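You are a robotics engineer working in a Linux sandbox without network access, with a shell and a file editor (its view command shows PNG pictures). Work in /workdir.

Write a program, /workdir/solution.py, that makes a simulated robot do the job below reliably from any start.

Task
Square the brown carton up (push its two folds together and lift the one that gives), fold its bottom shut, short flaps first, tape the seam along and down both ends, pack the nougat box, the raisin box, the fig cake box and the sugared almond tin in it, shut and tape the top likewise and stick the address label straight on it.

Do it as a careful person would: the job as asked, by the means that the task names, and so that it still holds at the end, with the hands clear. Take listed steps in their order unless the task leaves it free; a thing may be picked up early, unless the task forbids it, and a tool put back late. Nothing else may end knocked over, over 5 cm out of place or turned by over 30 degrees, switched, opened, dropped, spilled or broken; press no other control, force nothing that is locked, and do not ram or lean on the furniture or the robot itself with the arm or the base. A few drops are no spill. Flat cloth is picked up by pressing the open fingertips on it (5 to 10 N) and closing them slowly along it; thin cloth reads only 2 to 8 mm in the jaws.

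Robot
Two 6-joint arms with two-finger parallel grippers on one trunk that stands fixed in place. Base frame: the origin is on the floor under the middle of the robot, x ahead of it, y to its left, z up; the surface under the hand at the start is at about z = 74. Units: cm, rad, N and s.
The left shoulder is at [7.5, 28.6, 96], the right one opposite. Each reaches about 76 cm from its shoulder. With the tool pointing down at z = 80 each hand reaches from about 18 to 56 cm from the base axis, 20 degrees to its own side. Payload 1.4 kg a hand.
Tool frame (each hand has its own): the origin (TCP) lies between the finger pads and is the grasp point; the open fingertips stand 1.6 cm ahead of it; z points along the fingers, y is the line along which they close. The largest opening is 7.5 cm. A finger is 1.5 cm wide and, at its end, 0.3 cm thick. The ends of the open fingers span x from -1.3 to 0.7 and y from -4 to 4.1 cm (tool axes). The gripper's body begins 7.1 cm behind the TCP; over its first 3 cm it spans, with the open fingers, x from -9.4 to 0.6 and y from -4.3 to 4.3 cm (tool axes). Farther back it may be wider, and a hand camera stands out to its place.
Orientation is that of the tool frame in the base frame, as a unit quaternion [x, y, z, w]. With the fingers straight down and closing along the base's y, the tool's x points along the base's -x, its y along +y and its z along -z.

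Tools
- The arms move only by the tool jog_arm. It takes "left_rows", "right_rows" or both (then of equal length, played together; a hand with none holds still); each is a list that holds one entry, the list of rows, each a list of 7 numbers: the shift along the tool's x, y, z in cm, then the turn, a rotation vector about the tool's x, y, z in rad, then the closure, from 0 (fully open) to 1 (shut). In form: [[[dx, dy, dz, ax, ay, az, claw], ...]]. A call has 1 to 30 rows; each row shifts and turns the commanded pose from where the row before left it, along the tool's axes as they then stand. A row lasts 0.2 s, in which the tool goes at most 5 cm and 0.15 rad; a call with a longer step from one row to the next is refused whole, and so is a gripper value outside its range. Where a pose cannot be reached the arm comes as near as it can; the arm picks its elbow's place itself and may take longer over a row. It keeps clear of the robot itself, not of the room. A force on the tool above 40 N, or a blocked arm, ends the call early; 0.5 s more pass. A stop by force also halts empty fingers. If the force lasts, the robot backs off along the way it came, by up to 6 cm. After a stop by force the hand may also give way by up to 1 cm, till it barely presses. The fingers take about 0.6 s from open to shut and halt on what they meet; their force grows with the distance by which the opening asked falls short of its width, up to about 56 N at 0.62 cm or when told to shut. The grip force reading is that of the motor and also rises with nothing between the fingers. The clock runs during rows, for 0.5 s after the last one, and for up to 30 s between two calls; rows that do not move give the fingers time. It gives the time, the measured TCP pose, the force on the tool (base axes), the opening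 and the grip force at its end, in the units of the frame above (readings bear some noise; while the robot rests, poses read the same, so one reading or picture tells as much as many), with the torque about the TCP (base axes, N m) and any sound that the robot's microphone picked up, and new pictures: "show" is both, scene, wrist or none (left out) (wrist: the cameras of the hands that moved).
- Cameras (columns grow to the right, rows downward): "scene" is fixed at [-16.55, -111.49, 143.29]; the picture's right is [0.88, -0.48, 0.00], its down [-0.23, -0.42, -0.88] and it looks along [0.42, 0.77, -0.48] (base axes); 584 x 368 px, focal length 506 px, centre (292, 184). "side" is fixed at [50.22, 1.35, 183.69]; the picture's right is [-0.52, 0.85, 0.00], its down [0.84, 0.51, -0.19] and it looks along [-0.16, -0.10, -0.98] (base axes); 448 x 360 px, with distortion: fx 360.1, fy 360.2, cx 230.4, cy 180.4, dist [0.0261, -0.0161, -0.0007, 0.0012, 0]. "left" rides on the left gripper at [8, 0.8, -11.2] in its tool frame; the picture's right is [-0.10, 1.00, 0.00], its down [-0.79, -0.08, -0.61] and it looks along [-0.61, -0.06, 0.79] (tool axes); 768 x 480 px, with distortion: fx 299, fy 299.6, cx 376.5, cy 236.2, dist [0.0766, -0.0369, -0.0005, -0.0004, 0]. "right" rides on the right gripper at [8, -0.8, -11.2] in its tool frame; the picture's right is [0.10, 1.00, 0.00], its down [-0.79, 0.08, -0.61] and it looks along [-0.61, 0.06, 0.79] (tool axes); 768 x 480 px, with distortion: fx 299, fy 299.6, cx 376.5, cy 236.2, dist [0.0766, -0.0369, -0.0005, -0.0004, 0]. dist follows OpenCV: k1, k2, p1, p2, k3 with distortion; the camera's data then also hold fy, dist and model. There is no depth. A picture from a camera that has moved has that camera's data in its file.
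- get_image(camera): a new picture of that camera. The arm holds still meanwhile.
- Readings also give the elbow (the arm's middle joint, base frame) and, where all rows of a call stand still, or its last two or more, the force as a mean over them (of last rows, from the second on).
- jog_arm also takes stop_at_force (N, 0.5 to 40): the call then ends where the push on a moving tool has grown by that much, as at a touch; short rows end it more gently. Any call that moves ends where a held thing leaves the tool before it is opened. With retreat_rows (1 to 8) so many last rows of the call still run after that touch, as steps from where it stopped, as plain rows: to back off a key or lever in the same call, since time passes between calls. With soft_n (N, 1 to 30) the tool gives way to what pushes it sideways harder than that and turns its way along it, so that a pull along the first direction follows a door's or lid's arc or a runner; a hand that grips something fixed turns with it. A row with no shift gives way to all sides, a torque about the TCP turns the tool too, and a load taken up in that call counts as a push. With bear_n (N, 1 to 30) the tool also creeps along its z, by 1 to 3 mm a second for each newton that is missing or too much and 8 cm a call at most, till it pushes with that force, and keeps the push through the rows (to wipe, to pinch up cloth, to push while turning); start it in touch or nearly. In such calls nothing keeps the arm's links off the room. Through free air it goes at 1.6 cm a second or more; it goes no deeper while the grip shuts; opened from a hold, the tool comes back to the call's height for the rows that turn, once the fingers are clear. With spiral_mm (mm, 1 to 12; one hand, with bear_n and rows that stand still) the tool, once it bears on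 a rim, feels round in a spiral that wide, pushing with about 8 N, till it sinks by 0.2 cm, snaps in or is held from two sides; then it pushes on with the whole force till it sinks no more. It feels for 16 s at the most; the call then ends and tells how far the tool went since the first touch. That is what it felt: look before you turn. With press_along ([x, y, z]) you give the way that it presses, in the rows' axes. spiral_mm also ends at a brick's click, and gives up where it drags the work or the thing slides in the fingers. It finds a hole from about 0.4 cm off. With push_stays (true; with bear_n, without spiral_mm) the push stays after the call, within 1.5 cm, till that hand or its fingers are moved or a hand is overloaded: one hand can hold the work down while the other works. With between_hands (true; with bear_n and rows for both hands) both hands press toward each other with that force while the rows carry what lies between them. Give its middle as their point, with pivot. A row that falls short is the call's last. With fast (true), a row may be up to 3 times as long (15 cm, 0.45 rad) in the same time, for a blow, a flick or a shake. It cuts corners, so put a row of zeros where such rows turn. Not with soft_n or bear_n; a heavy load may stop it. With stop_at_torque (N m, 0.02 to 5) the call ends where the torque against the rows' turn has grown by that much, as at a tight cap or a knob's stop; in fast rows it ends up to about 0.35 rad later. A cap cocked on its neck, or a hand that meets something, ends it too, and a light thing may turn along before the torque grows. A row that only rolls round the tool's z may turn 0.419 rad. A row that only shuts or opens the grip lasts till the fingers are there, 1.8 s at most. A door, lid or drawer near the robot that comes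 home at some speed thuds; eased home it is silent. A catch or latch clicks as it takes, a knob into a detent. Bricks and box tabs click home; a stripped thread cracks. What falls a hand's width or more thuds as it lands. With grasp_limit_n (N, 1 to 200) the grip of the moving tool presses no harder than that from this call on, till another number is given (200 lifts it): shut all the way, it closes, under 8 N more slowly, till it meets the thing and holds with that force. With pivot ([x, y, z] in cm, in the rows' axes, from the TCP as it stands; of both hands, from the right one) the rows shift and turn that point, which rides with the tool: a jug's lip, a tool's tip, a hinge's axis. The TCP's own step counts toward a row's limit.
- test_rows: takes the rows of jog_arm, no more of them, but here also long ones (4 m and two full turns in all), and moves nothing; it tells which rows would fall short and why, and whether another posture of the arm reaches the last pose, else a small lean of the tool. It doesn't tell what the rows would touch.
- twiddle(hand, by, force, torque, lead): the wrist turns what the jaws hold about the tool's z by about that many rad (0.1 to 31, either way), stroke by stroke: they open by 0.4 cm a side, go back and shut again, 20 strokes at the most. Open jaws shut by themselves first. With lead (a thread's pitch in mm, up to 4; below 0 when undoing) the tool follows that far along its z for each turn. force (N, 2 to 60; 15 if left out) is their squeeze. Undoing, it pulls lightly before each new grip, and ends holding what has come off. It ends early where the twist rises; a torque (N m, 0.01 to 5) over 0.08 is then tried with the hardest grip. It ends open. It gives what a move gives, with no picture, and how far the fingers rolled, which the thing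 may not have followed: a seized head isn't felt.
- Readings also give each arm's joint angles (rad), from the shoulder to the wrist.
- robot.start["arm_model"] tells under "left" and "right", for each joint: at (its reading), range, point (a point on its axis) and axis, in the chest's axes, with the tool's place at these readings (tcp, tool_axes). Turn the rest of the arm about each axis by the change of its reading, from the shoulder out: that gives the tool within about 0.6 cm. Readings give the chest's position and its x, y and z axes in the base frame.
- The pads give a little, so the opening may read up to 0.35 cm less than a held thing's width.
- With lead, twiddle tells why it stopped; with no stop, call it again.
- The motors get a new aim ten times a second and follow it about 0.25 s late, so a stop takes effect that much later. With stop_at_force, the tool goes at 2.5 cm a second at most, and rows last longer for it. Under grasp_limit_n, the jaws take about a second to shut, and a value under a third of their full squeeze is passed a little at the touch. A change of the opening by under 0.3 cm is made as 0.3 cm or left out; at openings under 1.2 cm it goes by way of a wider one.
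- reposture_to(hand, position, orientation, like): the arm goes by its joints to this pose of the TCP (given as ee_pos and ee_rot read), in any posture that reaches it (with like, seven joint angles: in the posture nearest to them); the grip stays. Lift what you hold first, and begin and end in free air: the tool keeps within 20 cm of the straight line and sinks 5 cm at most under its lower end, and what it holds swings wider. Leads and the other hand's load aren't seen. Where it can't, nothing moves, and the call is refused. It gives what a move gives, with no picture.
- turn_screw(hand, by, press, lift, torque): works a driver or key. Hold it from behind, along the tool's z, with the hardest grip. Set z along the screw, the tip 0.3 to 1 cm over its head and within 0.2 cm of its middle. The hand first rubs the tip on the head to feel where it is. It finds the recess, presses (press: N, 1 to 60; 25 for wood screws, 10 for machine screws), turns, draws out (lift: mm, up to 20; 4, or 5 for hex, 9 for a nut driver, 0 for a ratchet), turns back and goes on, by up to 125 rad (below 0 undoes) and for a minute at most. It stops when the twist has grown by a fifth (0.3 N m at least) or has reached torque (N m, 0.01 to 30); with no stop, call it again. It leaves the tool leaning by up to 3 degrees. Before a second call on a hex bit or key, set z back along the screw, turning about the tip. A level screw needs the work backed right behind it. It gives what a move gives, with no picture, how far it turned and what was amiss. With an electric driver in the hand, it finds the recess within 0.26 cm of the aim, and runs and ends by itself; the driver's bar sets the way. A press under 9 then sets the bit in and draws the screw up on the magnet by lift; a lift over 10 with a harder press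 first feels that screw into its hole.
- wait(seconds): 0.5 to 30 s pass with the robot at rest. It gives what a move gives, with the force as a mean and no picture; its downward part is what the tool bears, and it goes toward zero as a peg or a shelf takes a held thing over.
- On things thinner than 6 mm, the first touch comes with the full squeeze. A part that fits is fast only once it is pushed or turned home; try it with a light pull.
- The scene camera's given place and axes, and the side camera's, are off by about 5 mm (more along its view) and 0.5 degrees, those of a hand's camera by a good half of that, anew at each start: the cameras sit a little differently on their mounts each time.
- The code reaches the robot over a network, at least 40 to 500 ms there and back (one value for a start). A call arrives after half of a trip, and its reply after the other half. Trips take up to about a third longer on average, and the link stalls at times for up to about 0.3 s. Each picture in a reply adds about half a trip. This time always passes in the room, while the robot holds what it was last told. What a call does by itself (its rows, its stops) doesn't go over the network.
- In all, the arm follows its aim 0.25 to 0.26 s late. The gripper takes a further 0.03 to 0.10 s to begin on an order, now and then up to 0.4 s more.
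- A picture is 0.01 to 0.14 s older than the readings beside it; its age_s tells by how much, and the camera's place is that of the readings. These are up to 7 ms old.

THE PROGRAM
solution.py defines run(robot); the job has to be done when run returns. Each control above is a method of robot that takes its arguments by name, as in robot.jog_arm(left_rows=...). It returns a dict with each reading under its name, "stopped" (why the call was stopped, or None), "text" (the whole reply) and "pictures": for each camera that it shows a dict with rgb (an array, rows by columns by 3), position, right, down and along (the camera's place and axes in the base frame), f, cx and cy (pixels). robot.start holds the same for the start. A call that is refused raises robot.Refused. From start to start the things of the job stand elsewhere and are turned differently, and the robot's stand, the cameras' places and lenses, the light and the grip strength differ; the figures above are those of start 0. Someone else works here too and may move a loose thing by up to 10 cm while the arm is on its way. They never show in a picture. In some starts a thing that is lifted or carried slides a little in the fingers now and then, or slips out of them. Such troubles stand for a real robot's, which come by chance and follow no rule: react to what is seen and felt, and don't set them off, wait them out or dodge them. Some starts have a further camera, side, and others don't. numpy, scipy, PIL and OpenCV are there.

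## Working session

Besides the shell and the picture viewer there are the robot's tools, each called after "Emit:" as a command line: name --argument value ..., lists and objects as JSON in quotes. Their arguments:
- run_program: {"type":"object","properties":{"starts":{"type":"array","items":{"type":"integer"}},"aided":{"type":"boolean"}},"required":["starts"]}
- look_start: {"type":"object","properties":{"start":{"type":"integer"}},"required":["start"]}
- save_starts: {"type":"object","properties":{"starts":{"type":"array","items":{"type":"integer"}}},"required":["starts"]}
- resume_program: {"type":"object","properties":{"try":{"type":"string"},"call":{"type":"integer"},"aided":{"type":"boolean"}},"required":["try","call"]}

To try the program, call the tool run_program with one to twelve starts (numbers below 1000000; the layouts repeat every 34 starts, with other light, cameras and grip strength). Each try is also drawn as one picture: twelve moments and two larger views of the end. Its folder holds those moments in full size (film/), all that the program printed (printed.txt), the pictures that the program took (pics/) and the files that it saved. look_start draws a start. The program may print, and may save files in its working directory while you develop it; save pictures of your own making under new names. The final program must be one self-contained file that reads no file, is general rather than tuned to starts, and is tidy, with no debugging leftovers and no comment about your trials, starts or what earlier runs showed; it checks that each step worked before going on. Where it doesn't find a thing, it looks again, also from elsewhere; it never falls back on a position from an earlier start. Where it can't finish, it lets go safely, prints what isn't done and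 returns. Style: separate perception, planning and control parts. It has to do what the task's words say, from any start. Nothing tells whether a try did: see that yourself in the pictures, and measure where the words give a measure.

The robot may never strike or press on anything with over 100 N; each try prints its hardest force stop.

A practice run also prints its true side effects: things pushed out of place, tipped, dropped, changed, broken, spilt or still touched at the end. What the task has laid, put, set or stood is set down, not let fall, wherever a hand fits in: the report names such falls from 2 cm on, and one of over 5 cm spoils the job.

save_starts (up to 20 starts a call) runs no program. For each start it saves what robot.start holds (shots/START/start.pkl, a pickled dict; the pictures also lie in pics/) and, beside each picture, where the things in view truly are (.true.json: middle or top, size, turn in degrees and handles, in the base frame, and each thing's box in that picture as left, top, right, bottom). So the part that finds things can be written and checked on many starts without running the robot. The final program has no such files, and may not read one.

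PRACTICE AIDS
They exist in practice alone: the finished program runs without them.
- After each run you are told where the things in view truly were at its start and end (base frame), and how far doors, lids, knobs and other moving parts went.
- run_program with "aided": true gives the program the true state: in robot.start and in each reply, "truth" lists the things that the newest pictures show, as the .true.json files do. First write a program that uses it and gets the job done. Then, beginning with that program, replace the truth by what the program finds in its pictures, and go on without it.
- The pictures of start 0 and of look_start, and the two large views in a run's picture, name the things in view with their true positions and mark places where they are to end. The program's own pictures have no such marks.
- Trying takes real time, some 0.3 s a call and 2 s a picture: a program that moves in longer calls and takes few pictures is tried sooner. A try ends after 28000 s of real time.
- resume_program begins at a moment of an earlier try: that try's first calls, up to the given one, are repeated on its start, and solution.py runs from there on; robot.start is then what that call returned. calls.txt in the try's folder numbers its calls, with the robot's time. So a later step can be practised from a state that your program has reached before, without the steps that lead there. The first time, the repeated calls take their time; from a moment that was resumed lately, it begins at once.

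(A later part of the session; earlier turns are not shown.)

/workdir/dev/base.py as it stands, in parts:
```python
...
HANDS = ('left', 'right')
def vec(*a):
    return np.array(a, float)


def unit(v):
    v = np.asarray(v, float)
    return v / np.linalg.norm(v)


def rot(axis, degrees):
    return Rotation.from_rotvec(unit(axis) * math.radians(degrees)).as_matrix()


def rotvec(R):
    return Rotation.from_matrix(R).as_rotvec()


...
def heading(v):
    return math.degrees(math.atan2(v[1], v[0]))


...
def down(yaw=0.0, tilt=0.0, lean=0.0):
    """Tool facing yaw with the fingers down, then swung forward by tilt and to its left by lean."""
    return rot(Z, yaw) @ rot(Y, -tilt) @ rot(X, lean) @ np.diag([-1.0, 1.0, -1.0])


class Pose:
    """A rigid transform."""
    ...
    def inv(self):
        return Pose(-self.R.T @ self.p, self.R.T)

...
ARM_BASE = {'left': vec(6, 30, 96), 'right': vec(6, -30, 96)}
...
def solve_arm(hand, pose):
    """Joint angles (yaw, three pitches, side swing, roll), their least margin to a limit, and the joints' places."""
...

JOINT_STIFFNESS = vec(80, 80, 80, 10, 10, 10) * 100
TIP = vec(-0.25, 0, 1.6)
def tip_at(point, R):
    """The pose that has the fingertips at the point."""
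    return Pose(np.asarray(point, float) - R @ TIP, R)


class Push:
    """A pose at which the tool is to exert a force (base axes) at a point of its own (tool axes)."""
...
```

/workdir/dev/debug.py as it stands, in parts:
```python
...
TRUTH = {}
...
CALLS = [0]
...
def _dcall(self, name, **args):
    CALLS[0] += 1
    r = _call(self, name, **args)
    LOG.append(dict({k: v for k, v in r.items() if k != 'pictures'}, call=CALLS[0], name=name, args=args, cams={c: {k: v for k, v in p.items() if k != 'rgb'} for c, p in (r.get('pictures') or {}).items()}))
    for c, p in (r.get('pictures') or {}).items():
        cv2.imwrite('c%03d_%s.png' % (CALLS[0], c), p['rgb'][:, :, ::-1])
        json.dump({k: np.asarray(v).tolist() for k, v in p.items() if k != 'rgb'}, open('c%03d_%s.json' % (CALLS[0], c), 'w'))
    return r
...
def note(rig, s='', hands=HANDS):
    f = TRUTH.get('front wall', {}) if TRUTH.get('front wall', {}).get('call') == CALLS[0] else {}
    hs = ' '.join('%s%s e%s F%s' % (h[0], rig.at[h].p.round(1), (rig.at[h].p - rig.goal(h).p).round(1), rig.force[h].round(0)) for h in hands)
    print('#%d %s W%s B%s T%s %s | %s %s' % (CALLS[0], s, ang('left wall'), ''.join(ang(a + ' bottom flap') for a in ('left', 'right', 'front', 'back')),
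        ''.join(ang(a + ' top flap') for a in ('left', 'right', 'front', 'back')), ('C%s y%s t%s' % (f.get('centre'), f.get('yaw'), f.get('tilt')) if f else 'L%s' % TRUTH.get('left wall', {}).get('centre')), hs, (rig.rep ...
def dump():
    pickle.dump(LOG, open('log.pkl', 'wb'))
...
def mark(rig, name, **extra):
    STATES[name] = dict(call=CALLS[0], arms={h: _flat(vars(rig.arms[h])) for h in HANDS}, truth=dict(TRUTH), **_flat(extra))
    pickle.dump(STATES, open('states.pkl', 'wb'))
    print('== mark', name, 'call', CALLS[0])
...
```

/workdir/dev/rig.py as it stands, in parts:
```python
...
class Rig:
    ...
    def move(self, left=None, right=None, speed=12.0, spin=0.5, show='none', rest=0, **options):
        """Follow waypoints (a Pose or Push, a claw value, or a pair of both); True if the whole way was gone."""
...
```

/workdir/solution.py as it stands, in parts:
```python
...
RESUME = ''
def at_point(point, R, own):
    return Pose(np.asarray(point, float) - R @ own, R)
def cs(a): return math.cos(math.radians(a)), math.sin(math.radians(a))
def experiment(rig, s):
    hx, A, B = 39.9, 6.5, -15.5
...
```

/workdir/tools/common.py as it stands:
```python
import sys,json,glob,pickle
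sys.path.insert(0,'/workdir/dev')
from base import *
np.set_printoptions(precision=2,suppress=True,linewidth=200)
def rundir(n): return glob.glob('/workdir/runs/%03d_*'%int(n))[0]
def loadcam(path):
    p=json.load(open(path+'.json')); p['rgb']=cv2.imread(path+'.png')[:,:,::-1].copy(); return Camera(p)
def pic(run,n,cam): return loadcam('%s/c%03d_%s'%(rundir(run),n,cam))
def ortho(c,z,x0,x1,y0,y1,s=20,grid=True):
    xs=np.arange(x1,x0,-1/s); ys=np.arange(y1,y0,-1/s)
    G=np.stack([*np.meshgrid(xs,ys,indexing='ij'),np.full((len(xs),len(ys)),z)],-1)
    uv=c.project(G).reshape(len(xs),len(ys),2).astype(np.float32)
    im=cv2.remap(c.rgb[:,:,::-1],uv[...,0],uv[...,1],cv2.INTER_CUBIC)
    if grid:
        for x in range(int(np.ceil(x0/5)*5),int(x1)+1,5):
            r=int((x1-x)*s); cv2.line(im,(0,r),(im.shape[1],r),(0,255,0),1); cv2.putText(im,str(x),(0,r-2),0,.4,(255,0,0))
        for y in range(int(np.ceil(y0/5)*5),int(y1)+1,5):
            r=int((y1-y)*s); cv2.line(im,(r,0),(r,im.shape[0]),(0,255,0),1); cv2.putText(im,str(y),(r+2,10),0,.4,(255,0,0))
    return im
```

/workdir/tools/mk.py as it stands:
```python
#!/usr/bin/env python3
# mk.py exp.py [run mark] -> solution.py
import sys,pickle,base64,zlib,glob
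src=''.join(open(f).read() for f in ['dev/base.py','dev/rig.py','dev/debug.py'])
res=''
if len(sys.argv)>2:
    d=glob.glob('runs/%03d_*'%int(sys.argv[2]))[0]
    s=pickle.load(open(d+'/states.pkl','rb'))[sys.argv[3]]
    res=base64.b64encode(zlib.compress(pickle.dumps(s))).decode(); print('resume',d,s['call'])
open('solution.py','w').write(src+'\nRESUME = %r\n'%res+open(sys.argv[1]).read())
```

Emit:
run_program --starts '[8]' --aided true

```text
start 8: the program ran to its end; ended at 54 s after 36 calls; force stops 0; side effects: pc carton back is still touched; picture: runs/023_start8/film.png
truly, at the start (base frame, cm): brown carton middle [44.7, -4.5, 74.2], turned -90.0 degrees; nougat box middle [39.6, 37.1, 75.2], turned -98.0 degrees; brown carton inside top [40.5, -4.5, 81.8], turned -90.0 degrees; raisin box middle [32.9, 23.4, 75.8], turned 22.0 degrees; fig cake box middle [29.1, 12.1, 75.5], turned 95.0 degrees; sugared almond tin middle [50.3, 34.2, 76.9], turned -42.0 degrees; address label middle [55.2, 23.0, 81.5], turned -90.0 degrees; brown carton front bottom flap middle [36.1, -4.5, 74.2], turned to 0.0 degrees (shut 90.0, open 0.0); brown carton left bottom flap middle [36.5, -1.0, 74.8], turned to 0.0 degrees (shut 90.0, open 0.0); brown carton back bottom flap middle [36.1, -19.5, 75.1], turned to 0.0 degrees (shut 90.0, open 0.0); brown carton left wall middle [44.7, -1.0, 74.8], turned to 2.0 degrees (shut 90.0, open 0.0); brown carton right bottom flap middle [36.5, -23.0, 74.4], turned to -0.0 degrees (shut 90.0, open 0.0); label feeder middle [57.8, 23.0, 77.7], turned -90.0 degrees; brown carton back wall middle [44.7, -19.5, 75.1], turned to 178.0 degrees (shut 90.0, open 0.0); brown carton right wall middle [44.7,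 -23.0, 74.4], turned to 2.0 degrees (shut 90.0, open 0.0); brown carton left top flap middle [52.9, -1.0, 74.8], turned to 0.0 degrees (shut 90.0, open 0.0)
truly, at the end (base frame, cm): brown carton middle [45.5, -4.7, 74.2], turned -86.0 degrees; nougat box middle [39.6, 37.1, 75.2], turned -98.0 degrees; brown carton inside top [41.3, -5.0, 81.8], turned -86.0 degrees; raisin box middle [32.9, 23.4, 75.8], turned 22.0 degrees; fig cake box middle [29.1, 12.1, 75.5], turned 95.0 degrees; sugared almond tin middle [50.3, 34.2, 76.9], turned -42.0 degrees; address label middle [55.2, 23.0, 81.5], turned -90.0 degrees; brown carton back bottom flap middle [38.0, -20.3, 75.2], turned to -1.2 degrees (shut 90.0, open 0.0); brown carton right bottom flap middle [38.6, -23.8, 74.5], turned to 1.0 degrees (shut 90.0, open 0.0); brown carton left wall middle [45.2, -1.2, 74.8], turned to 2.0 degrees (shut 90.0, open 0.0); brown carton front top flap middle [54.1, -4.1, 74.2], turned to 0.0 degrees (shut 90.0, open 0.0); brown carton back wall middle [46.6, -19.7, 75.1], turned to 178.0 degrees (shut 90.0, open 0.0); brown carton left top flap middle [53.5, -0.6, 74.8], turned to 0.0 degrees (shut 90.0, open 0.0); brown carton front bottom flap middle [36.9, -5.4, 74.2], turned to 0.0 degrees (shut 90.0, open 0.0); brown carton back top flap middle [55.2, -19.0, 75.1], turned to 0.0 degrees (shut 90.0, open 0.0); brown carton left bottom flap middle [37.0, -1.8, 74.8], turned to 0.0 degrees (shut 90.0, open 0.0)
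truly, parts that move: brown carton front bottom flap turns from 90 (shut) to 0 (open) degrees: 0 at the start, 0 to 0 on the way, 0 at the end; brown carton left bottom flap turns from 90 (shut) to 0 (open) degrees: 0 at the start, 0 to 0 on the way, 0 at the end; brown carton back bottom flap turns from 90 (shut) to 0 (open) degrees: 0 at the start, -4.7 to 0.5 on the way, -1.2 at the end; brown carton left wall turns from 90 (shut) to 0 (open) degrees: 2 at the start, 2 to 2 on the way, 2 at the end; brown carton right bottom flap turns from 90 (shut) to 0 (open) degrees: -0 at the start, -0.1 to 1.6 on the way, 1 at the end; brown carton back wall turns from 90 (shut) to 0 (open) degrees: 178 at the start, 178 to 178 on the way, 178 at the end; brown carton right wall turns from 90 (shut) to 0 (open) degrees: 2 at the start, 2 to 2 on the way, 2 at the end; brown carton left top flap turns from 90 (shut) to 0 (open) degrees: 0 at the start, 0 to 0 on the way, 0 at the end
 a-0.0 tip [ 31.74 -17.58  74.46] rel 0.41 F[-0.4 -0.8 -0.1] c[36.1, -19.5, 75.1] 
  push a-0.0 tip [ 31.74 -17.58  74.46] rel 0.41 F[-1.2 -1.1  0.8] c[36.1, -19.5, 75.1] 
  lift4 a-0.5 tip [ 32.44 -17.43  74.59] rel 0.22 F[-2.7  0.4  0.1] c[36.1, -19.5, 75.1] 
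  lift9 a0.9 tip [ 32.42 -17.41  74.93] rel 0.06 F[-3.4  0.7 -1.4] c[36.1, -19.5, 75.2] 
  lift14 a4.7 tip [ 32.61 -17.53  75.55] rel -0.06 F[-4.9 -0.1 -2.2] c[36.3, -19.6, 75.4] 
  off a0.3 tip [ 30.6  -17.66  76.19] rel -1.28 F[-0.2 -0.5  0.1] c[36.3, -19.6, 75.1] 
closed0 [36.3, -19.6, 75.1] None
  edge a0.3 tip [ 31.38 -17.38  74.29] rel 0.62 F[-0.7 -0.2  0.8] c[36.3, -19.6, 75.1] 
  down a0.3 tip [ 31.39 -17.38  74.29] rel 0.62 F[-0.8 -0.3  0.4] c[36.3, -19.6, 75.1] 
  push a0.3 tip [ 31.4  -17.38  74.29] rel 0.62 F[-0.9 -0.6  0.3] c[36.3, -19.6, 75.1] 
  lift4 a0.3 tip [ 31.4  -17.37  74.29] rel 0.62 F[-0.7 -0.6  0.3] c[36.3, -19.6, 75.1] 
  lift9 a0.3 tip [ 31.41 -17.37  74.29] rel 0.62 F[-0.8 -0.7  0.6] c[36.3, -19.6, 75.1] 
  lift14 a0.3 tip [ 31.41 -17.38  74.29] rel 0.62 F[-1.2  0.   0.3] c[36.3, -19.6, 75.1] 
  off a0.3 tip [ 31.14 -17.45  76.15] rel -1.24 F[ 1.7  0.5 -1.2] c[36.3, -19.6, 75.1] 
open [36.3, -19.6, 75.1] None
  edge a0.4 tip [ 32.62 -17.37  74.2 ] rel 0.72 F[-2.1 -0.3  2.7] c[36.3, -19.6, 75.1] 
  down a0.4 tip [ 32.68 -17.45  74.13] rel 0.80 F[-5.1  1.5 10.8] c[36.3, -19.6, 75.1] 
  push a0.4 tip [ 32.69 -17.44  74.13] rel 0.79 F[-6.1  0.3 11.6] c[36.3, -19.6, 75.1] 
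  lift4 a0.3 tip [ 32.96 -17.51  74.42] rel 0.49 F[-7.8  1.6  5.1] c[36.3, -19.6, 75.1] 
  lift9 a1.2 tip [ 33.41 -17.81  74.83] rel 0.20 F[-5.2 -0.2 -1.1] c[37.0, -19.9, 75.2] 
  lift14 a4.5 tip [ 33.79 -18.05  75.51] rel -0.05 F[-4.9 -0.2 -1.5] c[37.4, -20.1, 75.4] 
  off a1.0 tip [ 32.15 -17.68  75.75] rel -0.75 F[ 1.2  0.8 -0.8] c[37.4, -20.1, 75.2] 
closed25 [37.4, -20.1, 75.2] None
  edge a1.0 tip [ 33.36 -17.68  74.28] rel 0.72 F[-10.9   1.   15.6] c[37.4, -20.1, 75.2] 
  down a1.0 tip [ 33.3  -17.65  74.12] rel 0.88 F[-14.9   3.5  26.3] c[37.4, -20.1, 75.2] 
  push a1.0 tip [ 33.43 -17.7   74.28] rel 0.72 F[-15.5   3.1  20.1] c[37.4, -20.1, 75.2] 
  lift4 a0.6 tip [ 33.8  -17.62  74.47] rel 0.48 F[-10.2   2.2   9.6] c[37.5, -20.1, 75.1] 
  lift9 a0.8 tip [ 33.93 -17.69  74.65] rel 0.33 F[-5.4  0.2  1.4] c[37.6, -20.2, 75.1] 
  lift14 a4.5 tip [ 34.25 -17.87  75.25] rel 0.21 F[-4.5 -0.8 -1.1] c[38.0, -20.3, 75.4] 
  off a1.2 tip [ 32.92 -17.84  75.57] rel -0.54 F[ 1.5  0.1 -1.1] c[38.0, -20.3, 75.2]
```

```bash
cd /workdir; head -20 runs/023_start8/printed.txt | cut -c1-230
```

```text
#4 press W   2 B   0  -0   0   0 T   0  ?    0   0 C[44.7, -4.5, 74.2] y-90.0 t0 | l[ 45.8 -10.4  76.7] e[-0.5  0.   0.4] F[ 0. -1. 23.] r[ 30.7 -18.   78.3] e[ 0.1 -0.3  0.1] F[ 1. -1.  1.] 
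== mark press call 4
closed [36.1, -19.5, 75.1] None
  edge a-0.0 tip [ 31.7  -17.54  74.5 ] rel 0.37 F[-1.1 -0.7  0.8] c[36.1, -19.5, 75.1] 
  down a-0.0 tip [ 31.74 -17.58  74.46] rel 0.41 F[-0.4 -0.8 -0.1] c[36.1, -19.5, 75.1] 
  push a-0.0 tip [ 31.74 -17.58  74.46] rel 0.41 F[-1.2 -1.1  0.8] c[36.1, -19.5, 75.1] 
  lift4 a-0.5 tip [ 32.44 -17.43  74.59] rel 0.22 F[-2.7  0.4  0.1] c[36.1, -19.5, 75.1] 
  lift9 a0.9 tip [ 32.42 -17.41  74.93] rel 0.06 F[-3.4  0.7 -1.4] c[36.1, -19.5, 75.2] 
  lift14 a4.7 tip [ 32.61 -17.53  75.55] rel -0.06 F[-4.9 -0.1 -2.2] c[36.3, -19.6, 75.4] 
  off a0.3 tip [ 30.6  -17.66  76.19] rel -1.28 F[-0.2 -0.5  0.1] c[36.3, -19.6, 75.1] 
closed0 [36.3, -19.6, 75.1] None
  edge a0.3 tip [ 31.38 -17.38  74.29] rel 0.62 F[-0.7 -0.2  0.8] c[36.3, -19.6, 75.1] 
  down a0.3 tip [ 31.39 -17.38  74.29] rel 0.62 F[-0.8 -0.3  0.4] c[36.3, -19.6, 75.1] 
  push a0.3 tip [ 31.4  -17.38  74.29] rel 0.62 F[-0.9 -0.6  0.3] c[36.3, -19.6, 75.1] 
  lift4 a0.3 tip [ 31.4  -17.37  74.29] rel 0.62 F[-0.7 -0.6  0.3] c[36.3, -19.6, 75.1] 
  lift9 a0.3 tip [ 31.41 -17.37  74.29] rel 0.62 F[-0.8 -0.7  0.6] c[36.3, -19.6, 75.1] 
  lift14 a0.3 tip [ 31.41 -17.38  74.29] rel 0.62 F[-1.2  0.   0.3] c[36.3, -19.6, 75.1] 
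  off a0.3 tip [ 31.14 -17.45  76.15] rel -1.24 F[ 1.7  0.5 -1.2] c[36.3, -19.6, 75.1] 
open [36.3, -19.6, 75.1] None
  edge a0.4 tip [ 32.62 -17.37  74.2 ] rel 0.72 F[-2.1 -0.3  2.7] c[36.3, -19.6, 75.1] 
```

```bash
cd /workdir; python3 - <<'E'
import pickle,re
for e in pickle.load(open('runs/023_start8/log.pkl','rb')):
    ks=[(k,str(v)[:150]) for k,v in e.items() if 'reach' in k or 'short' in k]
    print(e['call'],round(e['time'],1),ks)
E
```

```text
1 3.9 []
2 5.8 []
3 7.2 []
4 9.4 []
5 11.0 []
6 12.7 [('right hand out of reach, approached as far as the arm can', 'row 5 (row 5: the arm would meet the other arm; short by 0.5 cm and 0.0 rad)')]
7 13.7 [('right hand out of reach, approached as far as the arm can', 'row 1 (row 1: the arm would meet the other arm; short by 1.2 cm and 0.017 rad)')]
8 14.5 [('right hand out of reach, approached as far as the arm can', 'row 1 (row 1: the arm would meet the other arm; short by 1.0 cm and 0.035 rad)')]
9 16.3 []
10 17.5 []
11 18.8 []
12 20.6 []
13 22.8 []
14 24.2 [('right hand out of reach, approached as far as the arm can', 'row 4 (row 4: the arm would meet the other arm; short by 0.3 cm and 0.0 rad)')]
15 25.0 [('right hand out of reach, approached as far as the arm can', 'row 1 (row 1: the arm would meet the other arm; short by 1.0 cm and 0.017 rad)')]
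16 25.9 [('right hand out of reach, approached as far as the arm can', 'row 1 (row 1: the arm would meet the other arm; short by 0.9 cm and 0.035 rad)')]
17 26.7 [('right hand out of reach, approached as far as the arm can', 'row 1 (row 1: the arm would meet the other arm; short by 1.1 cm and 0.035 rad)')]
18 27.5 [('right hand out of reach, approached as far as the arm can', 'row 1 (row 1: the arm would meet the other arm; short by 1.3 cm and 0.035 rad)')]
19 28.3 [('right hand out of reach, approached as far as the arm can', 'row 1 (row 1: the arm would meet the other arm; short by 1.5 cm and 0.035 rad)')]
20 29.5 []
21 31.5 []
22 33.5 [('right hand out of reach, approached as far as the arm can', 'row 7 (row 7: the arm would meet the other arm; short by 0.7 cm and 0.017 rad)')]
23 34.8 []
24 35.6 [('right hand out of reach, approached as far as the arm can', 'row 1 (row 1: the arm would meet the other arm; short by 0.6 cm and 0.017 rad)')]
25 37.4 []
26 38.6 []
27 39.8 []
28 41.6 []
29 43.8 []
30 46.2 []
31 47.5 []
32 48.7 []
33 49.7 []
34 50.9 []
35 51.9 []
36 53.5 []
```

```bash
cd /workdir; cat tools/fitbody.py | head -50; ls runs/020_start8 runs/018_start8 runs/017_start8 | head -40; grep -l test_rows runs/*/calls.txt
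```

```text
import sys; sys.path.insert(0,'/workdir/tools')
from common import *
D=pickle.load(open(rundir(18)+'/probe.pkl','rb'))['out']
S=[]
for p,R,t in D:
    if 'every row' in t or 'another posture' in t: y=0
    elif 'body' in t: y=1
    else: continue
    P=Pose(p,R); q,m,J=solve_arm('left',P)
    S.append((y,P,J,q))
print(len(S),sum(s[0] for s in S))
def pts(P,J): 
    out=np.cross(Z,np.cross(J[3]-J[0],Z)); out=unit(out); dn=unit(J[3]-J[2]); fw=np.cross(np.cross(Z,out),dn)*-1
    return np.array([J[2],J[3],J[3]+fw*6.5,P@vec(-4.4,0,-10),P@vec(8.4,0.8,-12),(J[1]+J[2])/2,P@vec(0,0,-3)])
A=np.array([pts(s[1],s[2]) for s in S]); y=np.array([s[0] for s in S])
def d(par):
    x0,z0,y0=par[:3]; r=par[3:]
    q=np.stack([A[...,0]-x0,abs(A[...,1])-y0,A[...,2]-z0],-1)
    return (np.linalg.norm(np.maximum(q,0),axis=-1)+np.minimum(q.max(-1),0)-r)
def loss(par): return np.logaddexp(0,(2*y-1)*d(par).min(1)*2).sum()+0.05*((par[3:]-4)**2).sum()
r=optimize.minimize(loss,[17,87,42]+[4]*7,method='Powell'); print(r.x,r.fun)
m=d(r.x).min(1); print('wrong',((m<0)!=(y==1)).sum(),np.sort(m[(m<0)!=(y==1)])); print(np.bincount(d(r.x).argmin(1)[y==1]))
for i in np.where((abs(m)>1.2)&((m<0)!=(y==1)))[0]: print(y[i],m[i].round(1),A[i,1],A[i,4],S[i][3])
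runs/017_start8:
c004_left.json
c004_left.png
c004_scene.json
c004_scene.png
c005_scene.json
c005_scene.png
c006_scene.json
c006_scene.png
c007_scene.json
c007_scene.png
c008_scene.json
c008_scene.png
c009_scene.json
c009_scene.png
c010_scene.json
c010_scene.png
c011_scene.json
c011_scene.png
c012_scene.json
c012_scene.png
calls.txt
film
film.png
log.pkl
pics
printed.txt
solution.py
states.pkl

runs/018_start8:
calls.txt
film
film.png
log.pkl
pics
printed.txt
probe.pkl
solution.py

runs/003_start0/calls.txt
runs/018_start8/calls.txt
```

```bash
cd /workdir; python3 - <<'E'
import pickle
D=pickle.load(open('runs/018_start8/probe.pkl','rb'))['out']
seen=set()
for p,R,t in D:
    k=''.join(c for c in t if not c.isdigit())[:90]
    if k not in seen: seen.add(k); print(t[:330]); print()
    if len(seen)>4: break
E
grep -n "test_rows" -B8 -A6 runs/018_start8/solution.py | tail -40
```

```text
every row is in reach

left hand would fall short: row 1 (row 1: the arm would meet the robot's body; short by 7.3 cm and 0.157 rad; no clear posture reaches the last pose from here)

left hand would fall short: row 1 (row 1: joint 3 at its end (1 is at the shoulder); short by 14.9 cm and 1.274 rad; no clear posture reaches the last pose from here; it does with the tool turned by [-0.017, 0.052, -0.262] rad about the base axes)

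left hand would fall short: row 1 (row 1: the arm would meet the other arm; short by 2.3 cm and 0.07 rad; no clear posture reaches the last pose from here; it does with the tool turned by [-0.209, 0.017, -0.157] rad about the base axes)

321-    rig.move(left=Pose((35, 25, 100), down(0, 30)), right=Pose((15, -62, 100), down(-70, 10)), step=4, turn=0.14)
322-    rng = np.random.default_rng(1)
323-    out = []
324-    while len(out) < 500:
325-        P = Pose((rng.uniform(16, 42), rng.uniform(-25, 45), rng.uniform(75.5, 92)), down(rng.uniform(-80, 40), rng.uniform(0, 80), 0) @ rot(Z, rng.uniform(-110, 110)))
326-        q, m, J = solve_arm('left', P)
327-        if m < 0.05 or J[3][0] > 27: continue
328-        d = rig.cmd['left'].inv() @ P
329:        r = rig.robot.test_rows(left_rows=[[[*map(float, d.p), *map(float, rotvec(d.R)), 1]]])
330-        out.append((P.p, P.R, r['text']))
331-    pickle.dump(dict(out=out, start=(rig.cmd['left'].p, rig.cmd['left'].R)), open('probe.pkl', 'wb'))
332-    seen = set()
333-    for p, R, t in out:
334-        k = re.sub(r'[-\d.]+', '', t)
335-        if k not in seen: seen.add(k); print(repr(t))
```

```bash
cd /workdir; cat > dev/exp.py <<'E'
def experiment(rig, s):
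    rig.move(left=Pose((35, 30, 98), down(0, 30)), right=Pose((35, -30, 98), down(0, 30)), speed=20)
    rng = np.random.default_rng(2)
    out = []
    def draw(h, p):
        for _ in range(30):
            yaw = heading(p - ARM_BASE[h])
            P = Pose(p, down(yaw + rng.uniform(-35, 35), rng.uniform(-10, 75), rng.uniform(-20, 20)) @ rot(Z, rng.uniform(-115, 115)))
            q, m, J = solve_arm(h, P)
            if m > 0.06 and J[3][0] > 22: return P
    t0 = time.time()
    while len(out) < 2500:
        c = vec(rng.uniform(30, 48), rng.uniform(-14, 14), rng.uniform(82, 96))
        d = unit(rng.normal(size=3) * vec(1, 1, .6)) * rng.uniform(1, 9); d[1] = abs(d[1]) if rng.random() < .9 else d[1]
        P = dict(left=draw('left', c + d), right=draw('right', c - d))
        if None in P.values(): continue
        claw = {h: float(rng.random() < .6) for h in HANDS}
        rows = {}
        for h in HANDS:
            e = rig.arms[h].cmd.inv() @ P[h]
            rows[h + '_rows'] = [[[*map(float, e.p), *map(float, rotvec(e.R)), claw[h]]]]
        r = rig.robot.test_rows(**rows)
        out.append(({h: (P[h].p, P[h].R) for h in HANDS}, claw, r['text']))
    pickle.dump(dict(out=out, start={h: (rig.arms[h].cmd.p, rig.arms[h].cmd.R) for h in HANDS}), open('probe.pkl', 'wb'))
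    print(sum('other arm' in o[2] for o in out), sum('every row' in o[2] for o in out), time.time() - t0)
E
python3 tools/mk.py dev/exp.py
```

```text
(no output)
```

Emit:
run_program --starts '[8]' --aided true

```text
start 8: the program ran to its end; ended at 267 s after 2501 calls; force stops 0; side effects: none; picture: runs/024_start8/film.png
truly, at the start (base frame, cm): brown carton middle [44.7, -4.5, 74.2], turned -90.0 degrees; nougat box middle [39.6, 37.1, 75.2], turned -98.0 degrees; brown carton inside top [40.5, -4.5, 81.8], turned -90.0 degrees; raisin box middle [32.9, 23.4, 75.8], turned 22.0 degrees; fig cake box middle [29.1, 12.1, 75.5], turned 95.0 degrees; sugared almond tin middle [50.3, 34.2, 76.9], turned -42.0 degrees; address label middle [55.2, 23.0, 81.5], turned -90.0 degrees; brown carton front bottom flap middle [36.1, -4.5, 74.2], turned to 0.0 degrees (shut 90.0, open 0.0); brown carton left bottom flap middle [36.5, -1.0, 74.8], turned to 0.0 degrees (shut 90.0, open 0.0); brown carton back bottom flap middle [36.1, -19.5, 75.1], turned to 0.0 degrees (shut 90.0, open 0.0); brown carton left wall middle [44.7, -1.0, 74.8], turned to 2.0 degrees (shut 90.0, open 0.0); brown carton right bottom flap middle [36.5, -23.0, 74.4], turned to -0.0 degrees (shut 90.0, open 0.0); label feeder middle [57.8, 23.0, 77.7], turned -90.0 degrees; brown carton back wall middle [44.7, -19.5, 75.1], turned to 178.0 degrees (shut 90.0, open 0.0); brown carton right wall middle [44.7, -23.0, 74.4], turned to 2.0 degrees (shut 90.0, open 0.0); brown carton left top flap middle [52.9, -1.0, 74.8], turned to 0.0 degrees (shut 90.0, open 0.0)
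truly, at the end (base frame, cm): brown carton middle [44.7, -4.5, 74.2], turned -90.0 degrees; nougat box middle [39.6, 37.1, 75.2], turned -98.0 degrees; brown carton inside top [40.5, -4.5, 81.8], turned -90.0 degrees; raisin box middle [32.9, 23.4, 75.8], turned 22.0 degrees; fig cake box middle [29.1, 12.1, 75.5], turned 95.0 degrees; sugared almond tin middle [50.3, 34.2, 76.9], turned -42.0 degrees; address label middle [55.2, 23.0, 81.5], turned -90.0 degrees; brown carton right bottom flap middle [36.5, -23.0, 74.4], turned to -0.0 degrees (shut 90.0, open 0.0); brown carton back bottom flap middle [36.1, -19.5, 75.1], turned to 0.0 degrees (shut 90.0, open 0.0); brown carton right wall middle [44.7, -23.0, 74.4], turned to 2.0 degrees (shut 90.0, open 0.0); brown carton back wall middle [44.7, -19.5, 75.1], turned to 178.0 degrees (shut 90.0, open 0.0); red tape gun middle [46.1, -43.6, 76.9], turned 10.0 degrees; brown carton back top flap middle [53.3, -19.5, 75.1], turned to 0.0 degrees (shut 90.0, open 0.0); label feeder middle [57.8, 23.0, 77.7], turned -90.0 degrees; brown carton front bottom flap middle [36.1, -4.5, 74.2], turned to 0.0 degrees (shut 90.0, open 0.0); brown carton left bottom flap middle [36.5, -1.0, 74.8], turned to 0.0 degrees (shut 90.0, open 0.0)
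truly, parts that move: brown carton front bottom flap turns from 90 (shut) to 0 (open) degrees: 0 at the start, 0 to 0 on the way, 0 at the end; brown carton left bottom flap turns from 90 (shut) to 0 (open) degrees: 0 at the start, 0 to 0 on the way, 0 at the end; brown carton back bottom flap turns from 90 (shut) to 0 (open) degrees: 0 at the start, 0 to 0 on the way, 0 at the end; brown carton left wall turns from 90 (shut) to 0 (open) degrees: 2 at the start, 2 to 2 on the way, 2 at the end; brown carton right bottom flap turns from 90 (shut) to 0 (open) degrees: -0 at the start, -0 to -0 on the way, -0 at the end; brown carton back wall turns from 90 (shut) to 0 (open) degrees: 178 at the start, 178 to 178 on the way, 178 at the end; brown carton right wall turns from 90 (shut) to 0 (open) degrees: 2 at the start, 2 to 2 on the way, 2 at the end; brown carton left top flap turns from 90 (shut) to 0 (open) degrees: 0 at the start, 0 to 0 on the way, 0 at the end
833 1657 445.8530170917511
```

```bash
cd /workdir; cat > tools/fitarms.py <<'E'
import sys; sys.path.insert(0,'/workdir/tools')
from common import *
D=pickle.load(open(rundir(24)+'/probe.pkl','rb'))['out']
S=[(P,c,'other arm' in t) for P,c,t in D if 'other arm' in t or 'every row' in t]
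y=np.array([s[2] for s in S])
G={}
for h in HANDS:
    p=np.array([s[0][h][0] for s in S]); R=np.array([s[0][h][1] for s in S])
    J=np.array([solve_arm(h,Pose(a,b))[2] for a,b in zip(p,R)])
    G[h]=p,R,J
def spheres(h,par):
    p,R,J=G[h]; n=(len(par)-4)//3
    T=par[4:].reshape(n,3)
    own=np.c_[T[:,0],np.zeros(n),T[:,1]]
    C=p[:,None]+np.einsum('nij,kj->nki',R,own)
    C=np.concatenate([C,np.stack([J[:,3],J[:,2],J[:,2]*.7+J[:,1]*.3,J[:,2]*.35+J[:,1]*.65],1)],1)
    return C,np.r_[T[:,2],par[:4]]
def dist(par):
    a,r=spheres('left',par); b,_=spheres('right',par)
    return (np.linalg.norm(a[:,:,None]-b[:,None],axis=-1)-r[:,None]-r[None]).reshape(len(y),-1)
def loss(par,k=3):
    d=dist(par); m=-np.logaddexp.reduce(-d*5,1)/5
    return np.logaddexp(0,(2*y-1)*m*k).sum()+0.01*((par-p0)**2).sum()
for T in ([(0,0,1.5),(-2,-4,3),(-4.4,-9,6),(8,-12,2)],[(0,0.5,1),(-1,-2,2),(-3,-5,3),(-4.4,-9,6),(-4.4,-13,4),(8,-12,2),(3,-12,2)]):
    p0=np.r_[4,5,4,4,np.ravel(T)]
    r=optimize.minimize(loss,p0,method='L-BFGS-B',options=dict(maxiter=70))
    d=dist(r.x); m=d.min(1); w=(m<0)!=y
    print(r.fun,w.sum(),r.x[:4],r.x[4:].reshape(-1,3).round(1).tolist()); print(np.percentile(m[w],[0,5,25,50,75,95,100]))
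    n=int(math.sqrt(d.shape[1])); k=d.argmin(1)[y]; print(np.bincount(np.r_[k//n,k%n],minlength=n))
    cl=np.array([s[1]['left']+s[1]['right'] for s in S]); print([ (m[w&(cl==c)].mean().round(2),(w&(cl==c)).sum()) for c in (0,1,2)])
E
python3 tools/fitarms.py
```

```text
1776.5196946161338 298 [ 6.2   6.74  2.93 -3.75] [[1.5, 2.9, 0.6], [0.0, -5.3, 2.0], [-7.5, -6.5, 1.3], [9.8, -11.6, -1.2]]
[-10.6   -6.84  -1.     0.07   0.95   3.14   8.  ]
[ 33  87 144  51 980 343  28   0]
[(np.float64(-0.03), np.int64(41)), (np.float64(-0.65), np.int64(156)), (np.float64(-0.7), np.int64(101))]
1752.5229032371258 297 [ 6.12  6.76  2.91 -3.36] [[0.5, 2.2, 0.5], [-1.1, -2.0, 0.3], [-2.3, -6.0, 2.0], [-7.9, -7.2, 1.3], [-5.7, -14.8, 3.0], [10.4, -10.7, -1.3], [2.7, -6.4, 1.1]]
[-10.64  -6.77  -0.97   0.08   0.94   3.03   7.92]
[ 28  15  78 148   0  43  48 922 356  28   0]
[(np.float64(0.01), np.int64(45)), (np.float64(-0.58), np.int64(150)), (np.float64(-0.71), np.int64(102))]
```

```bash
cd /workdir; cat > /tmp/a.py <<'E'
exec(open('tools/fitarms.py').read().split('for T in')[0])
par=np.r_[3.4,5.6,4,4,np.ravel([(0,0,1.5),(-2,-4,3),(-4.4,-9,6),(8,-12,2)])]
m=dist(par).min(1)
T=[t for P,c,t in D if 'other arm' in t or 'every row' in t]
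for lo in range(-12,16,2): k=(m>lo)&(m<=lo+2); print(lo,k.sum(),y[k].mean().round(2))
for i in list(np.where(y&(m>5))[0][:6])+list(np.where(~y&(m<-5))[0][:6]):
    print(y[i],m[i].round(1),[(G[h][0][i].round(0).tolist(),G[h][2][i][3].round(0).tolist()) for h in HANDS],T[i][:200])
E
python3 /tmp/a.py
```

```text
-12 20 0.9
-10 80 0.82
-8 190 0.86
-6 289 0.73
-4 372 0.5
-2 439 0.28
0 372 0.12
2 284 0.06
4 198 0.02
6 120 0.0
8 69 0.0
10 38 0.0
12 15 0.0
14 4 0.0
False -6.7 [([37.0, -9.0, 86.0], [24.0, -1.0, 94.0]), ([27.0, -13.0, 83.0], [32.0, -11.0, 99.0])] every row is in reach
False -7.4 [([46.0, -13.0, 89.0], [30.0, -11.0, 95.0]), ([43.0, -14.0, 88.0], [29.0, -9.0, 98.0])] every row is in reach
False -5.3 [([35.0, 5.0, 86.0], [36.0, 11.0, 102.0]), ([39.0, 4.0, 87.0], [38.0, -3.0, 103.0])] every row is in reach
False -6.1 [([49.0, -6.0, 95.0], [41.0, -1.0, 109.0]), ([46.0, -10.0, 94.0], [38.0, -14.0, 109.0])] every row is in reach
False -5.0 [([37.0, -4.0, 89.0], [37.0, 4.0, 104.0]), ([38.0, -9.0, 93.0], [30.0, -6.0, 108.0])] every row is in reach
False -6.7 [([38.0, -4.0, 91.0], [31.0, -11.0, 105.0]), ([37.0, -10.0, 91.0], [32.0, -13.0, 107.0])] every row is in reach
```

```bash
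cd /workdir; cat > /tmp/a.py <<'E'
exec(open('tools/fitarms.py').read().split('for T in')[0])
import collections
T=[t for P,c,t in D if 'other arm' in t or 'every row' in t]
print(collections.Counter(('left hand would' in t,'right hand would' in t) for t in T))
par=np.r_[3.4,5.6,4,4,np.ravel([(0,0,1.5),(-2,-4,3),(-4.4,-9,6),(8,-12,2)])]
m=dist(par).min(1)
sh=np.array([float(re.search(r'short by ([\d.]+)',t).group(1)) if 'short by' in t else 0 for t in T])
for lo in range(-12,8,2): k=(m>lo)&(m<=lo+2)&y; print(lo,k.sum(),np.percentile(sh[k],[0,25,50,75,100]))
print([t for t in T if 'other' in t][:3])
E
python3 /tmp/a.py
```

```text
Counter({(False, False): 1657, (True, True): 699, (True, False): 80, (False, True): 54})
-12 18 [ 2.4   4.58  6.85  7.72 10.2 ]
-10 66 [ 1.    3.35  5.4   6.8  10.3 ]
-8 163 [ 0.4  3.1  4.8  7.4 18.5]
-6 212 [ 0.3   2.08  3.5   5.9  13.4 ]
-4 185 [ 0.3  1.3  2.2  4.1 11.5]
-2 125 [ 0.4  1.2  2.   3.4 10.7]
0 44 [ 0.4   0.9   1.45  2.88 11.4 ]
2 16 [ 0.3   0.8   1.15  1.65 12.2 ]
4 4 [0.9  2.48 3.6  4.7  6.2 ]Traceback (most recent call last):
  File "/tmp/a.py", line 8, in <module>
    for lo in range(-12,8,2): k=(m>lo)&(m<=lo+2)&y; print(lo,k.sum(),np.percentile(sh[k],[0,25,50,75,100]))
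                                                                     ~~~~~~~~~~~~~^^^^^^^^^^^^^^^^^^^^^^^^
    return _quantile_unchecked(
        a, q, axis, out, overwrite_input, method, keepdims, weights)
    return _ureduce(a,
                    func=_quantile_ureduce_func,
    ...<5 lines>...
                    overwrite_input=overwrite_input,
                    method=method)
    r = func(a, **kwargs)
    result = _quantile(arr,
                       quantiles=q,
    ...<2 lines>...
                       out=out,
                       weights=wgt)
    slices_having_nans = np.isnan(arr[-1, ...])
                                  ~~~^^^^^^^^^
IndexError: index -1 is out of bounds for axis 0 with size 0
```

```bash
cd /workdir; cat > /tmp/a.py <<'E'
exec(open('tools/fitarms.py').read().split('for T in')[0])
def P(h):
    p,R,J=G[h]; out=J[:,3]-J[:,0]; out[:,2]=0; out/=np.linalg.norm(out,axis=1)[:,None]; dn=J[:,3]-J[:,2]; dn/=np.linalg.norm(dn,axis=1)[:,None]
    fw=np.cross(dn,np.cross(Z,out))
    T=lambda *v: p+R@vec(*v)
    return dict(tcp=p,body=T(-4.4,0,-9),cam=T(8.4,0,-12),wrist=J[:,3],j4=J[:,2],m5=J[:,3]+fw*6.5,m5b=J[:,3]-fw*6.5,fore=J[:,2]*.7+J[:,1]*.3)
a,b=P('left'),P('right')
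for k in a:
  for l in a:
    if list(a).index(l)<list(a).index(k): continue
    d=np.minimum(np.linalg.norm(a[k]-b[l],axis=1),np.linalg.norm(a[l]-b[k],axis=1))
    print('%5s %5s'%(k,l),' '.join('%3d/%3d'%(y[(d>lo)&(d<=lo+2)].sum(),((d>lo)&(d<=lo+2)).sum()) for lo in range(0,14,2)))
E
python3 /tmp/a.py
```

```text
  tcp   tcp   0/  0 151/334 127/317 115/319  91/304 103/306  90/301
  tcp  body   6/  6  24/ 31  65/ 90 144/224 266/516 188/577  79/392
  tcp   cam   1/  2   3/ 15  12/ 40  23/ 57  50/122  91/251 177/425
  tcp wrist   1/  1   7/  8  12/ 14  33/ 40  38/ 50  75/106 138/229
  tcp    j4   0/  0   0/  0   0/  0   0/  0  11/ 12  15/ 17  27/ 38
  tcp    m5   1/  1   1/  3  10/ 12  16/ 22  44/ 51  63/ 91  86/155
  tcp   m5b   1/  1   6/  6  10/ 12  13/ 21  32/ 41  68/ 99  96/171
  tcp  fore   0/  0   0/  0   0/  0   0/  0   0/  0   2/  2   5/  6
 body  body  17/ 19  60/ 73 122/143 142/190 157/276 137/324  94/362
 body   cam   3/  5  19/ 42  44/101  83/183 116/238 132/334 130/308
 body wrist   1/  1  19/ 22  58/ 61 164/191 235/267 171/260 110/313
 body    j4   1/  1   4/  4  12/ 14  25/ 29  43/ 48  85/ 96 161/189
 body    m5   3/  3  26/ 27  64/ 67 133/153 213/281 210/362  95/349
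 body   m5b   1/  1   7/  7  32/ 36  74/ 88 160/185 160/227 178/302
 body  fore   0/  0   2/  3   1/  1   3/  4   9/  9  19/ 21  42/ 50
  cam   cam   2/  4   5/ 17  12/ 43  25/ 71  39/ 92  57/131  72/151
  cam wrist   5/  5  20/ 21  46/ 67  70/129  78/169 110/234 105/269
  cam    j4   1/  1   3/  4   6/  7  27/ 30  41/ 51  62/ 99  71/156
  cam    m5   1/  1  17/ 18  38/ 57  46/102  61/141 109/226 137/288
  cam   m5b   3/  3  20/ 25  27/ 34  75/103  69/118  70/192 102/229
  cam  fore   0/  0   1/  1   0/  0   6/  7  16/ 18  24/ 29  30/ 41
wrist wrist   4/  4  18/ 24  60/ 64  97/115 119/133 155/173 165/247
wrist    j4   3/  3  10/ 11  21/ 26  62/ 71 127/139 151/174 147/174
wrist    m5  12/ 12  63/ 75 135/149 170/213 164/233 122/267  82/272
wrist   m5b   1/  1  19/ 21  44/ 50  65/ 76  96/112 140/172 143/188
wrist  fore   0/  0   2/  2   9/ 10  11/ 13  41/ 48  83/ 92 108/125
   j4    j4   2/  2   9/ 12  17/ 22  57/ 63  70/ 77  79/ 90 132/148
   j4    m5   2/  2  25/ 29  78/ 85 139/163 175/222 149/246 125/256
   j4   m5b   0/  0   0/  1  12/ 12  33/ 39  53/ 62  73/ 83 116/141
   j4  fore   1/  1  11/ 11  17/ 19  24/ 28  57/ 69  57/ 74  90/106
   m5    m5   9/ 10  44/ 52 113/133 120/165 126/230 116/254  93/267
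   m5   m5b   0/  0  38/ 46  73/ 82  91/119 148/193 147/226 147/253
   m5  fore   0/  0   2/  2  17/ 20  65/ 69  78/102 126/176 136/212
  m5b   m5b   0/  0   4/  4   6/  8  11/ 13  30/ 32  71/ 83  82/ 97
  m5b  fore   0/  0   0/  0   0/  0   4/  4  17/ 22  17/ 19  45/ 51
 fore  fore   0/  0   2/  2   5/  5   2/  2   9/ 11  18/ 20  29/ 40
```

```bash
cd /workdir; cat > tools/fitarms2.py <<'E'
exec(open('/workdir/tools/fitarms.py').read().split('def spheres')[0])
def base(h):
    p,R,J=G[h]; out=J[:,3]-J[:,0]; out[:,2]=0; out/=np.linalg.norm(out,axis=1)[:,None]; dn=J[:,3]-J[:,2]; dn/=np.linalg.norm(dn,axis=1)[:,None]
    return np.cross(dn,np.cross(Z,out))
FW={h:base(h) for h in HANDS}
print(FW['left'][0],G['left'][2][0])
def spheres(h,par):
    p,R,J=G[h]; T=par[8:].reshape(-1,3); n=len(T)
    C=p[:,None]+np.einsum('nij,kj->nki',R,np.c_[T[:,0],np.zeros(n),T[:,1]])
    C=np.concatenate([C,np.stack([J[:,3],J[:,2],J[:,2]*.7+J[:,1]*.3,J[:,2]*.35+J[:,1]*.65,J[:,3]+FW[h]*par[6],J[:,3]+FW[h]*par[7]],1)],1)
    return C,np.r_[T[:,2],par[:6]]
def dist(par):
    a,r=spheres('left',par); b,_=spheres('right',par)
    return (np.linalg.norm(a[:,:,None]-b[:,None],axis=-1)-r[:,None]-r[None]).reshape(len(y),-1)
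def loss(par,k=2):
    d=dist(par); m=-np.logaddexp.reduce(-d*5,1)/5
    p=.002+.88/(1+np.exp(np.clip(m*k,-40,40)))
    return -np.log(np.where(y,p,1-p)).sum()+0.02*((par-p0)**2).sum()
p0=np.r_[4,5,4,4,3,3,6.5,-5,np.ravel([(0,0,1),(-2,-4,2),(-4.4,-9,5),(8,-12,1)])]
r=optimize.minimize(loss,p0,method='L-BFGS-B',options=dict(maxiter=70))
d=dist(r.x); m=d.min(1)
print(r.fun,r.x[:8],r.x[8:].reshape(-1,3).round(1).tolist())
for lo in range(-8,8): k=(m>lo)&(m<=lo+1); print(lo,'%d/%d'%(y[k].sum(),k.sum()),end='; ')
n=int(math.sqrt(d.shape[1])); k=d.argmin(1)[y]; print(np.bincount(np.r_[k//n,k%n],minlength=n))
E
python3 tools/fitarms2.py
```

```text
[ 0.55 -0.47  0.69] [[  7.52  28.7   96.  ]
 [ 10.49  26.13 122.11]
 [ 27.85  11.19 111.54]
 [ 31.71   7.87 106.17]]
681.6842550056425 [ 4.73  5.98  1.31  3.75  4.67  2.38  4.8  -6.33] [[-0.4, -1.0, 0.7], [-3.6, -5.6, 2.1], [-3.5, -10.5, 4.6], [9.5, -12.3, -0.7]]
-8 47/53; -7 88/98; -6 91/106; -5 99/107; -4 110/117; -3 121/143; -2 100/143; -1 66/136; 0 47/177; 1 23/189; 2 8/207; 3 2/161; 4 2/157; 5 0/128; 6 0/116; 7 0/99; [ 19  65 340  53 168 239   8   9 726  39]
```

```bash
cd /workdir
python3 - <<'E'
s=open('dev/base.py').read()
s=s.replace('''JOINT_STIFFNESS =''','''def arm_spheres(hand, pose):
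    """Centres and radii of spheres that cover the arm from its elbow on."""
    shoulder, elbow, joint4, wrist = solve_arm(hand, pose)[2]
    motor = np.cross(unit(wrist - joint4), unit(np.cross(Z, wrist - shoulder)))
    centres = [*(pose @ np.array([[-0.4, 0, -1], [-3.6, 0, -5.6], [-3.5, 0, -10.5]])), wrist, wrist + 4.8 * motor, joint4,
               0.7 * joint4 + 0.3 * elbow, 0.35 * joint4 + 0.65 * elbow]
    return np.array(centres), vec(1.0, 2.6, 4.6, 4.7, 4.7, 6.0, 3.5, 3.7)


def arms_apart(left, right):
    """The room (cm) between the two arms."""
    (a, r), (b, _) = arm_spheres('left', left), arm_spheres('right', right)
    return (np.linalg.norm(a[:, None] - b, axis=-1) - r[:, None] - r).min()


JOINT_STIFFNESS =''',1)
open('dev/base.py','w').write(s)
s=open('dev/debug.py').read()
s=s.replace("    for c, p in (r.get('pictures')","    for k, v in r.items():\n        if 'out of reach' in k: print('!! #%d' % CALLS[0], k[:5], str(v)[:110])\n    if r.get('stopped'): print('!! #%d' % CALLS[0], r['stopped'][:130])\n    for c, p in (r.get('pictures')",1)
s=s.replace(""", (rig.reply.get('stopped') or '')[15:75] + ''.join(str(v)[:90] for k, v in rig.reply.items() if 'out of reach' in k)))""",""", ''))""")
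s+='''def at_point(point, R, own):
    return Pose(np.asarray(point, float) - R @ own, R)
def cs(a): return math.cos(math.radians(a)), math.sin(math.radians(a))
'''
open('dev/debug.py','w').write(s)
E
cat > dev/exp.py <<'E'
def experiment(rig, s):
    hx, A, B = 39.9, 6.5, -15.5
    RL = down(-45, 30)
    RR = lambda t: rot(Y, -t) @ down(90)
    y = B - 2
    press = vec(hx + 10, -9, 75.0)
    print('apart', arms_apart(tip_at(press, RL), tip_at((hx - 5, y, 75), RR(15))), solve_arm('left', tip_at(press, RL))[1])
    rig.move(left=(tip_at(press + Z * 12, RL), 1), right=(tip_at((hx - 9, y, 86), RR(10)), 1), speed=20)
    rig.move(left=tip_at(press + Z * 1.5, RL), right=tip_at((hx - 9, y, 77.6), RR(15)), rest=1)
    rig.move(left=tip_at(press, RL), speed=2.5, rest=1)
    rig.move(left=Push(tip_at(press, RL), (0, 0, -16)), rest=1); note(rig, 'press')
    mark(rig, 'press')
    for name, g, tilt, push in [('open', 4, 15, 4), ('closed', 0, 32, 4), ('open', 4, 28, 3)]:
        t = TRUTH['back bottom flap']; print(name, t['centre'], t.get('yaw'))
        ex = t['centre'][0] - 3.75
        own = vec(-0.25, g / 2 if g else -0.3, 1.6)
        R = RR(tilt)
        def say(w):
            a = -TRUTH['back bottom flap']['now']; tip = rig.at['right'] @ own
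            print('  #%d %s a%.1f tip %s F%s c%s' % (CALLS[0], w, a, tip, rig.force['right'], TRUTH['back bottom flap']['centre']))
        T = lambda x, z: at_point((x, y, z), R, own)
        rig.move(right=(T(ex - 1.3, 76), 1 - g / 7.5), rest=4)
        z = 74.8
        while z > 73:
            rig.move(right=T(ex - 1.3, z), speed=2.5, rest=1); z -= 0.3
            if rig.force['right'][2] > 4: break
        say('touch'); z0 = (rig.at['right'] @ own)[2]
        want = z0 + 0.35
        rig.move(right=T(ex - 1.3, want + 0.1), speed=2.5, rest=1); z = want + 0.1
        for x in (-1.0, -0.6, -0.3):
            z += 0.8 * (want - (rig.at['right'] @ own)[2])
            rig.move(right=T(ex + x, z), speed=2.5, rest=1)
        say('near')
        z += 0.8 * (want - (rig.at['right'] @ own)[2])
        rig.move(right=Push(T(ex + 0.1, z), (push, 0, 0), own), speed=2.5, rest=1, show='wrist'); say('push')
        for a, fn in zip((4, 9, 15), (1.5, 2.5, 3)):
            c, sn = cs(a)
            rig.move(right=Push(T(ex + 0.1 + 7.5 * (1 - c), z + 7.5 * sn), vec(sn, 0, c) * fn + vec(c, 0, -sn) * push, own), speed=4, rest=1, show='wrist'); say('lift%d' % a)
        rig.move(right=T(ex - 2, 76.5), speed=6, rest=1); say('off')
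E
python3 tools/mk.py dev/exp.py
```

```text
(no output)
```

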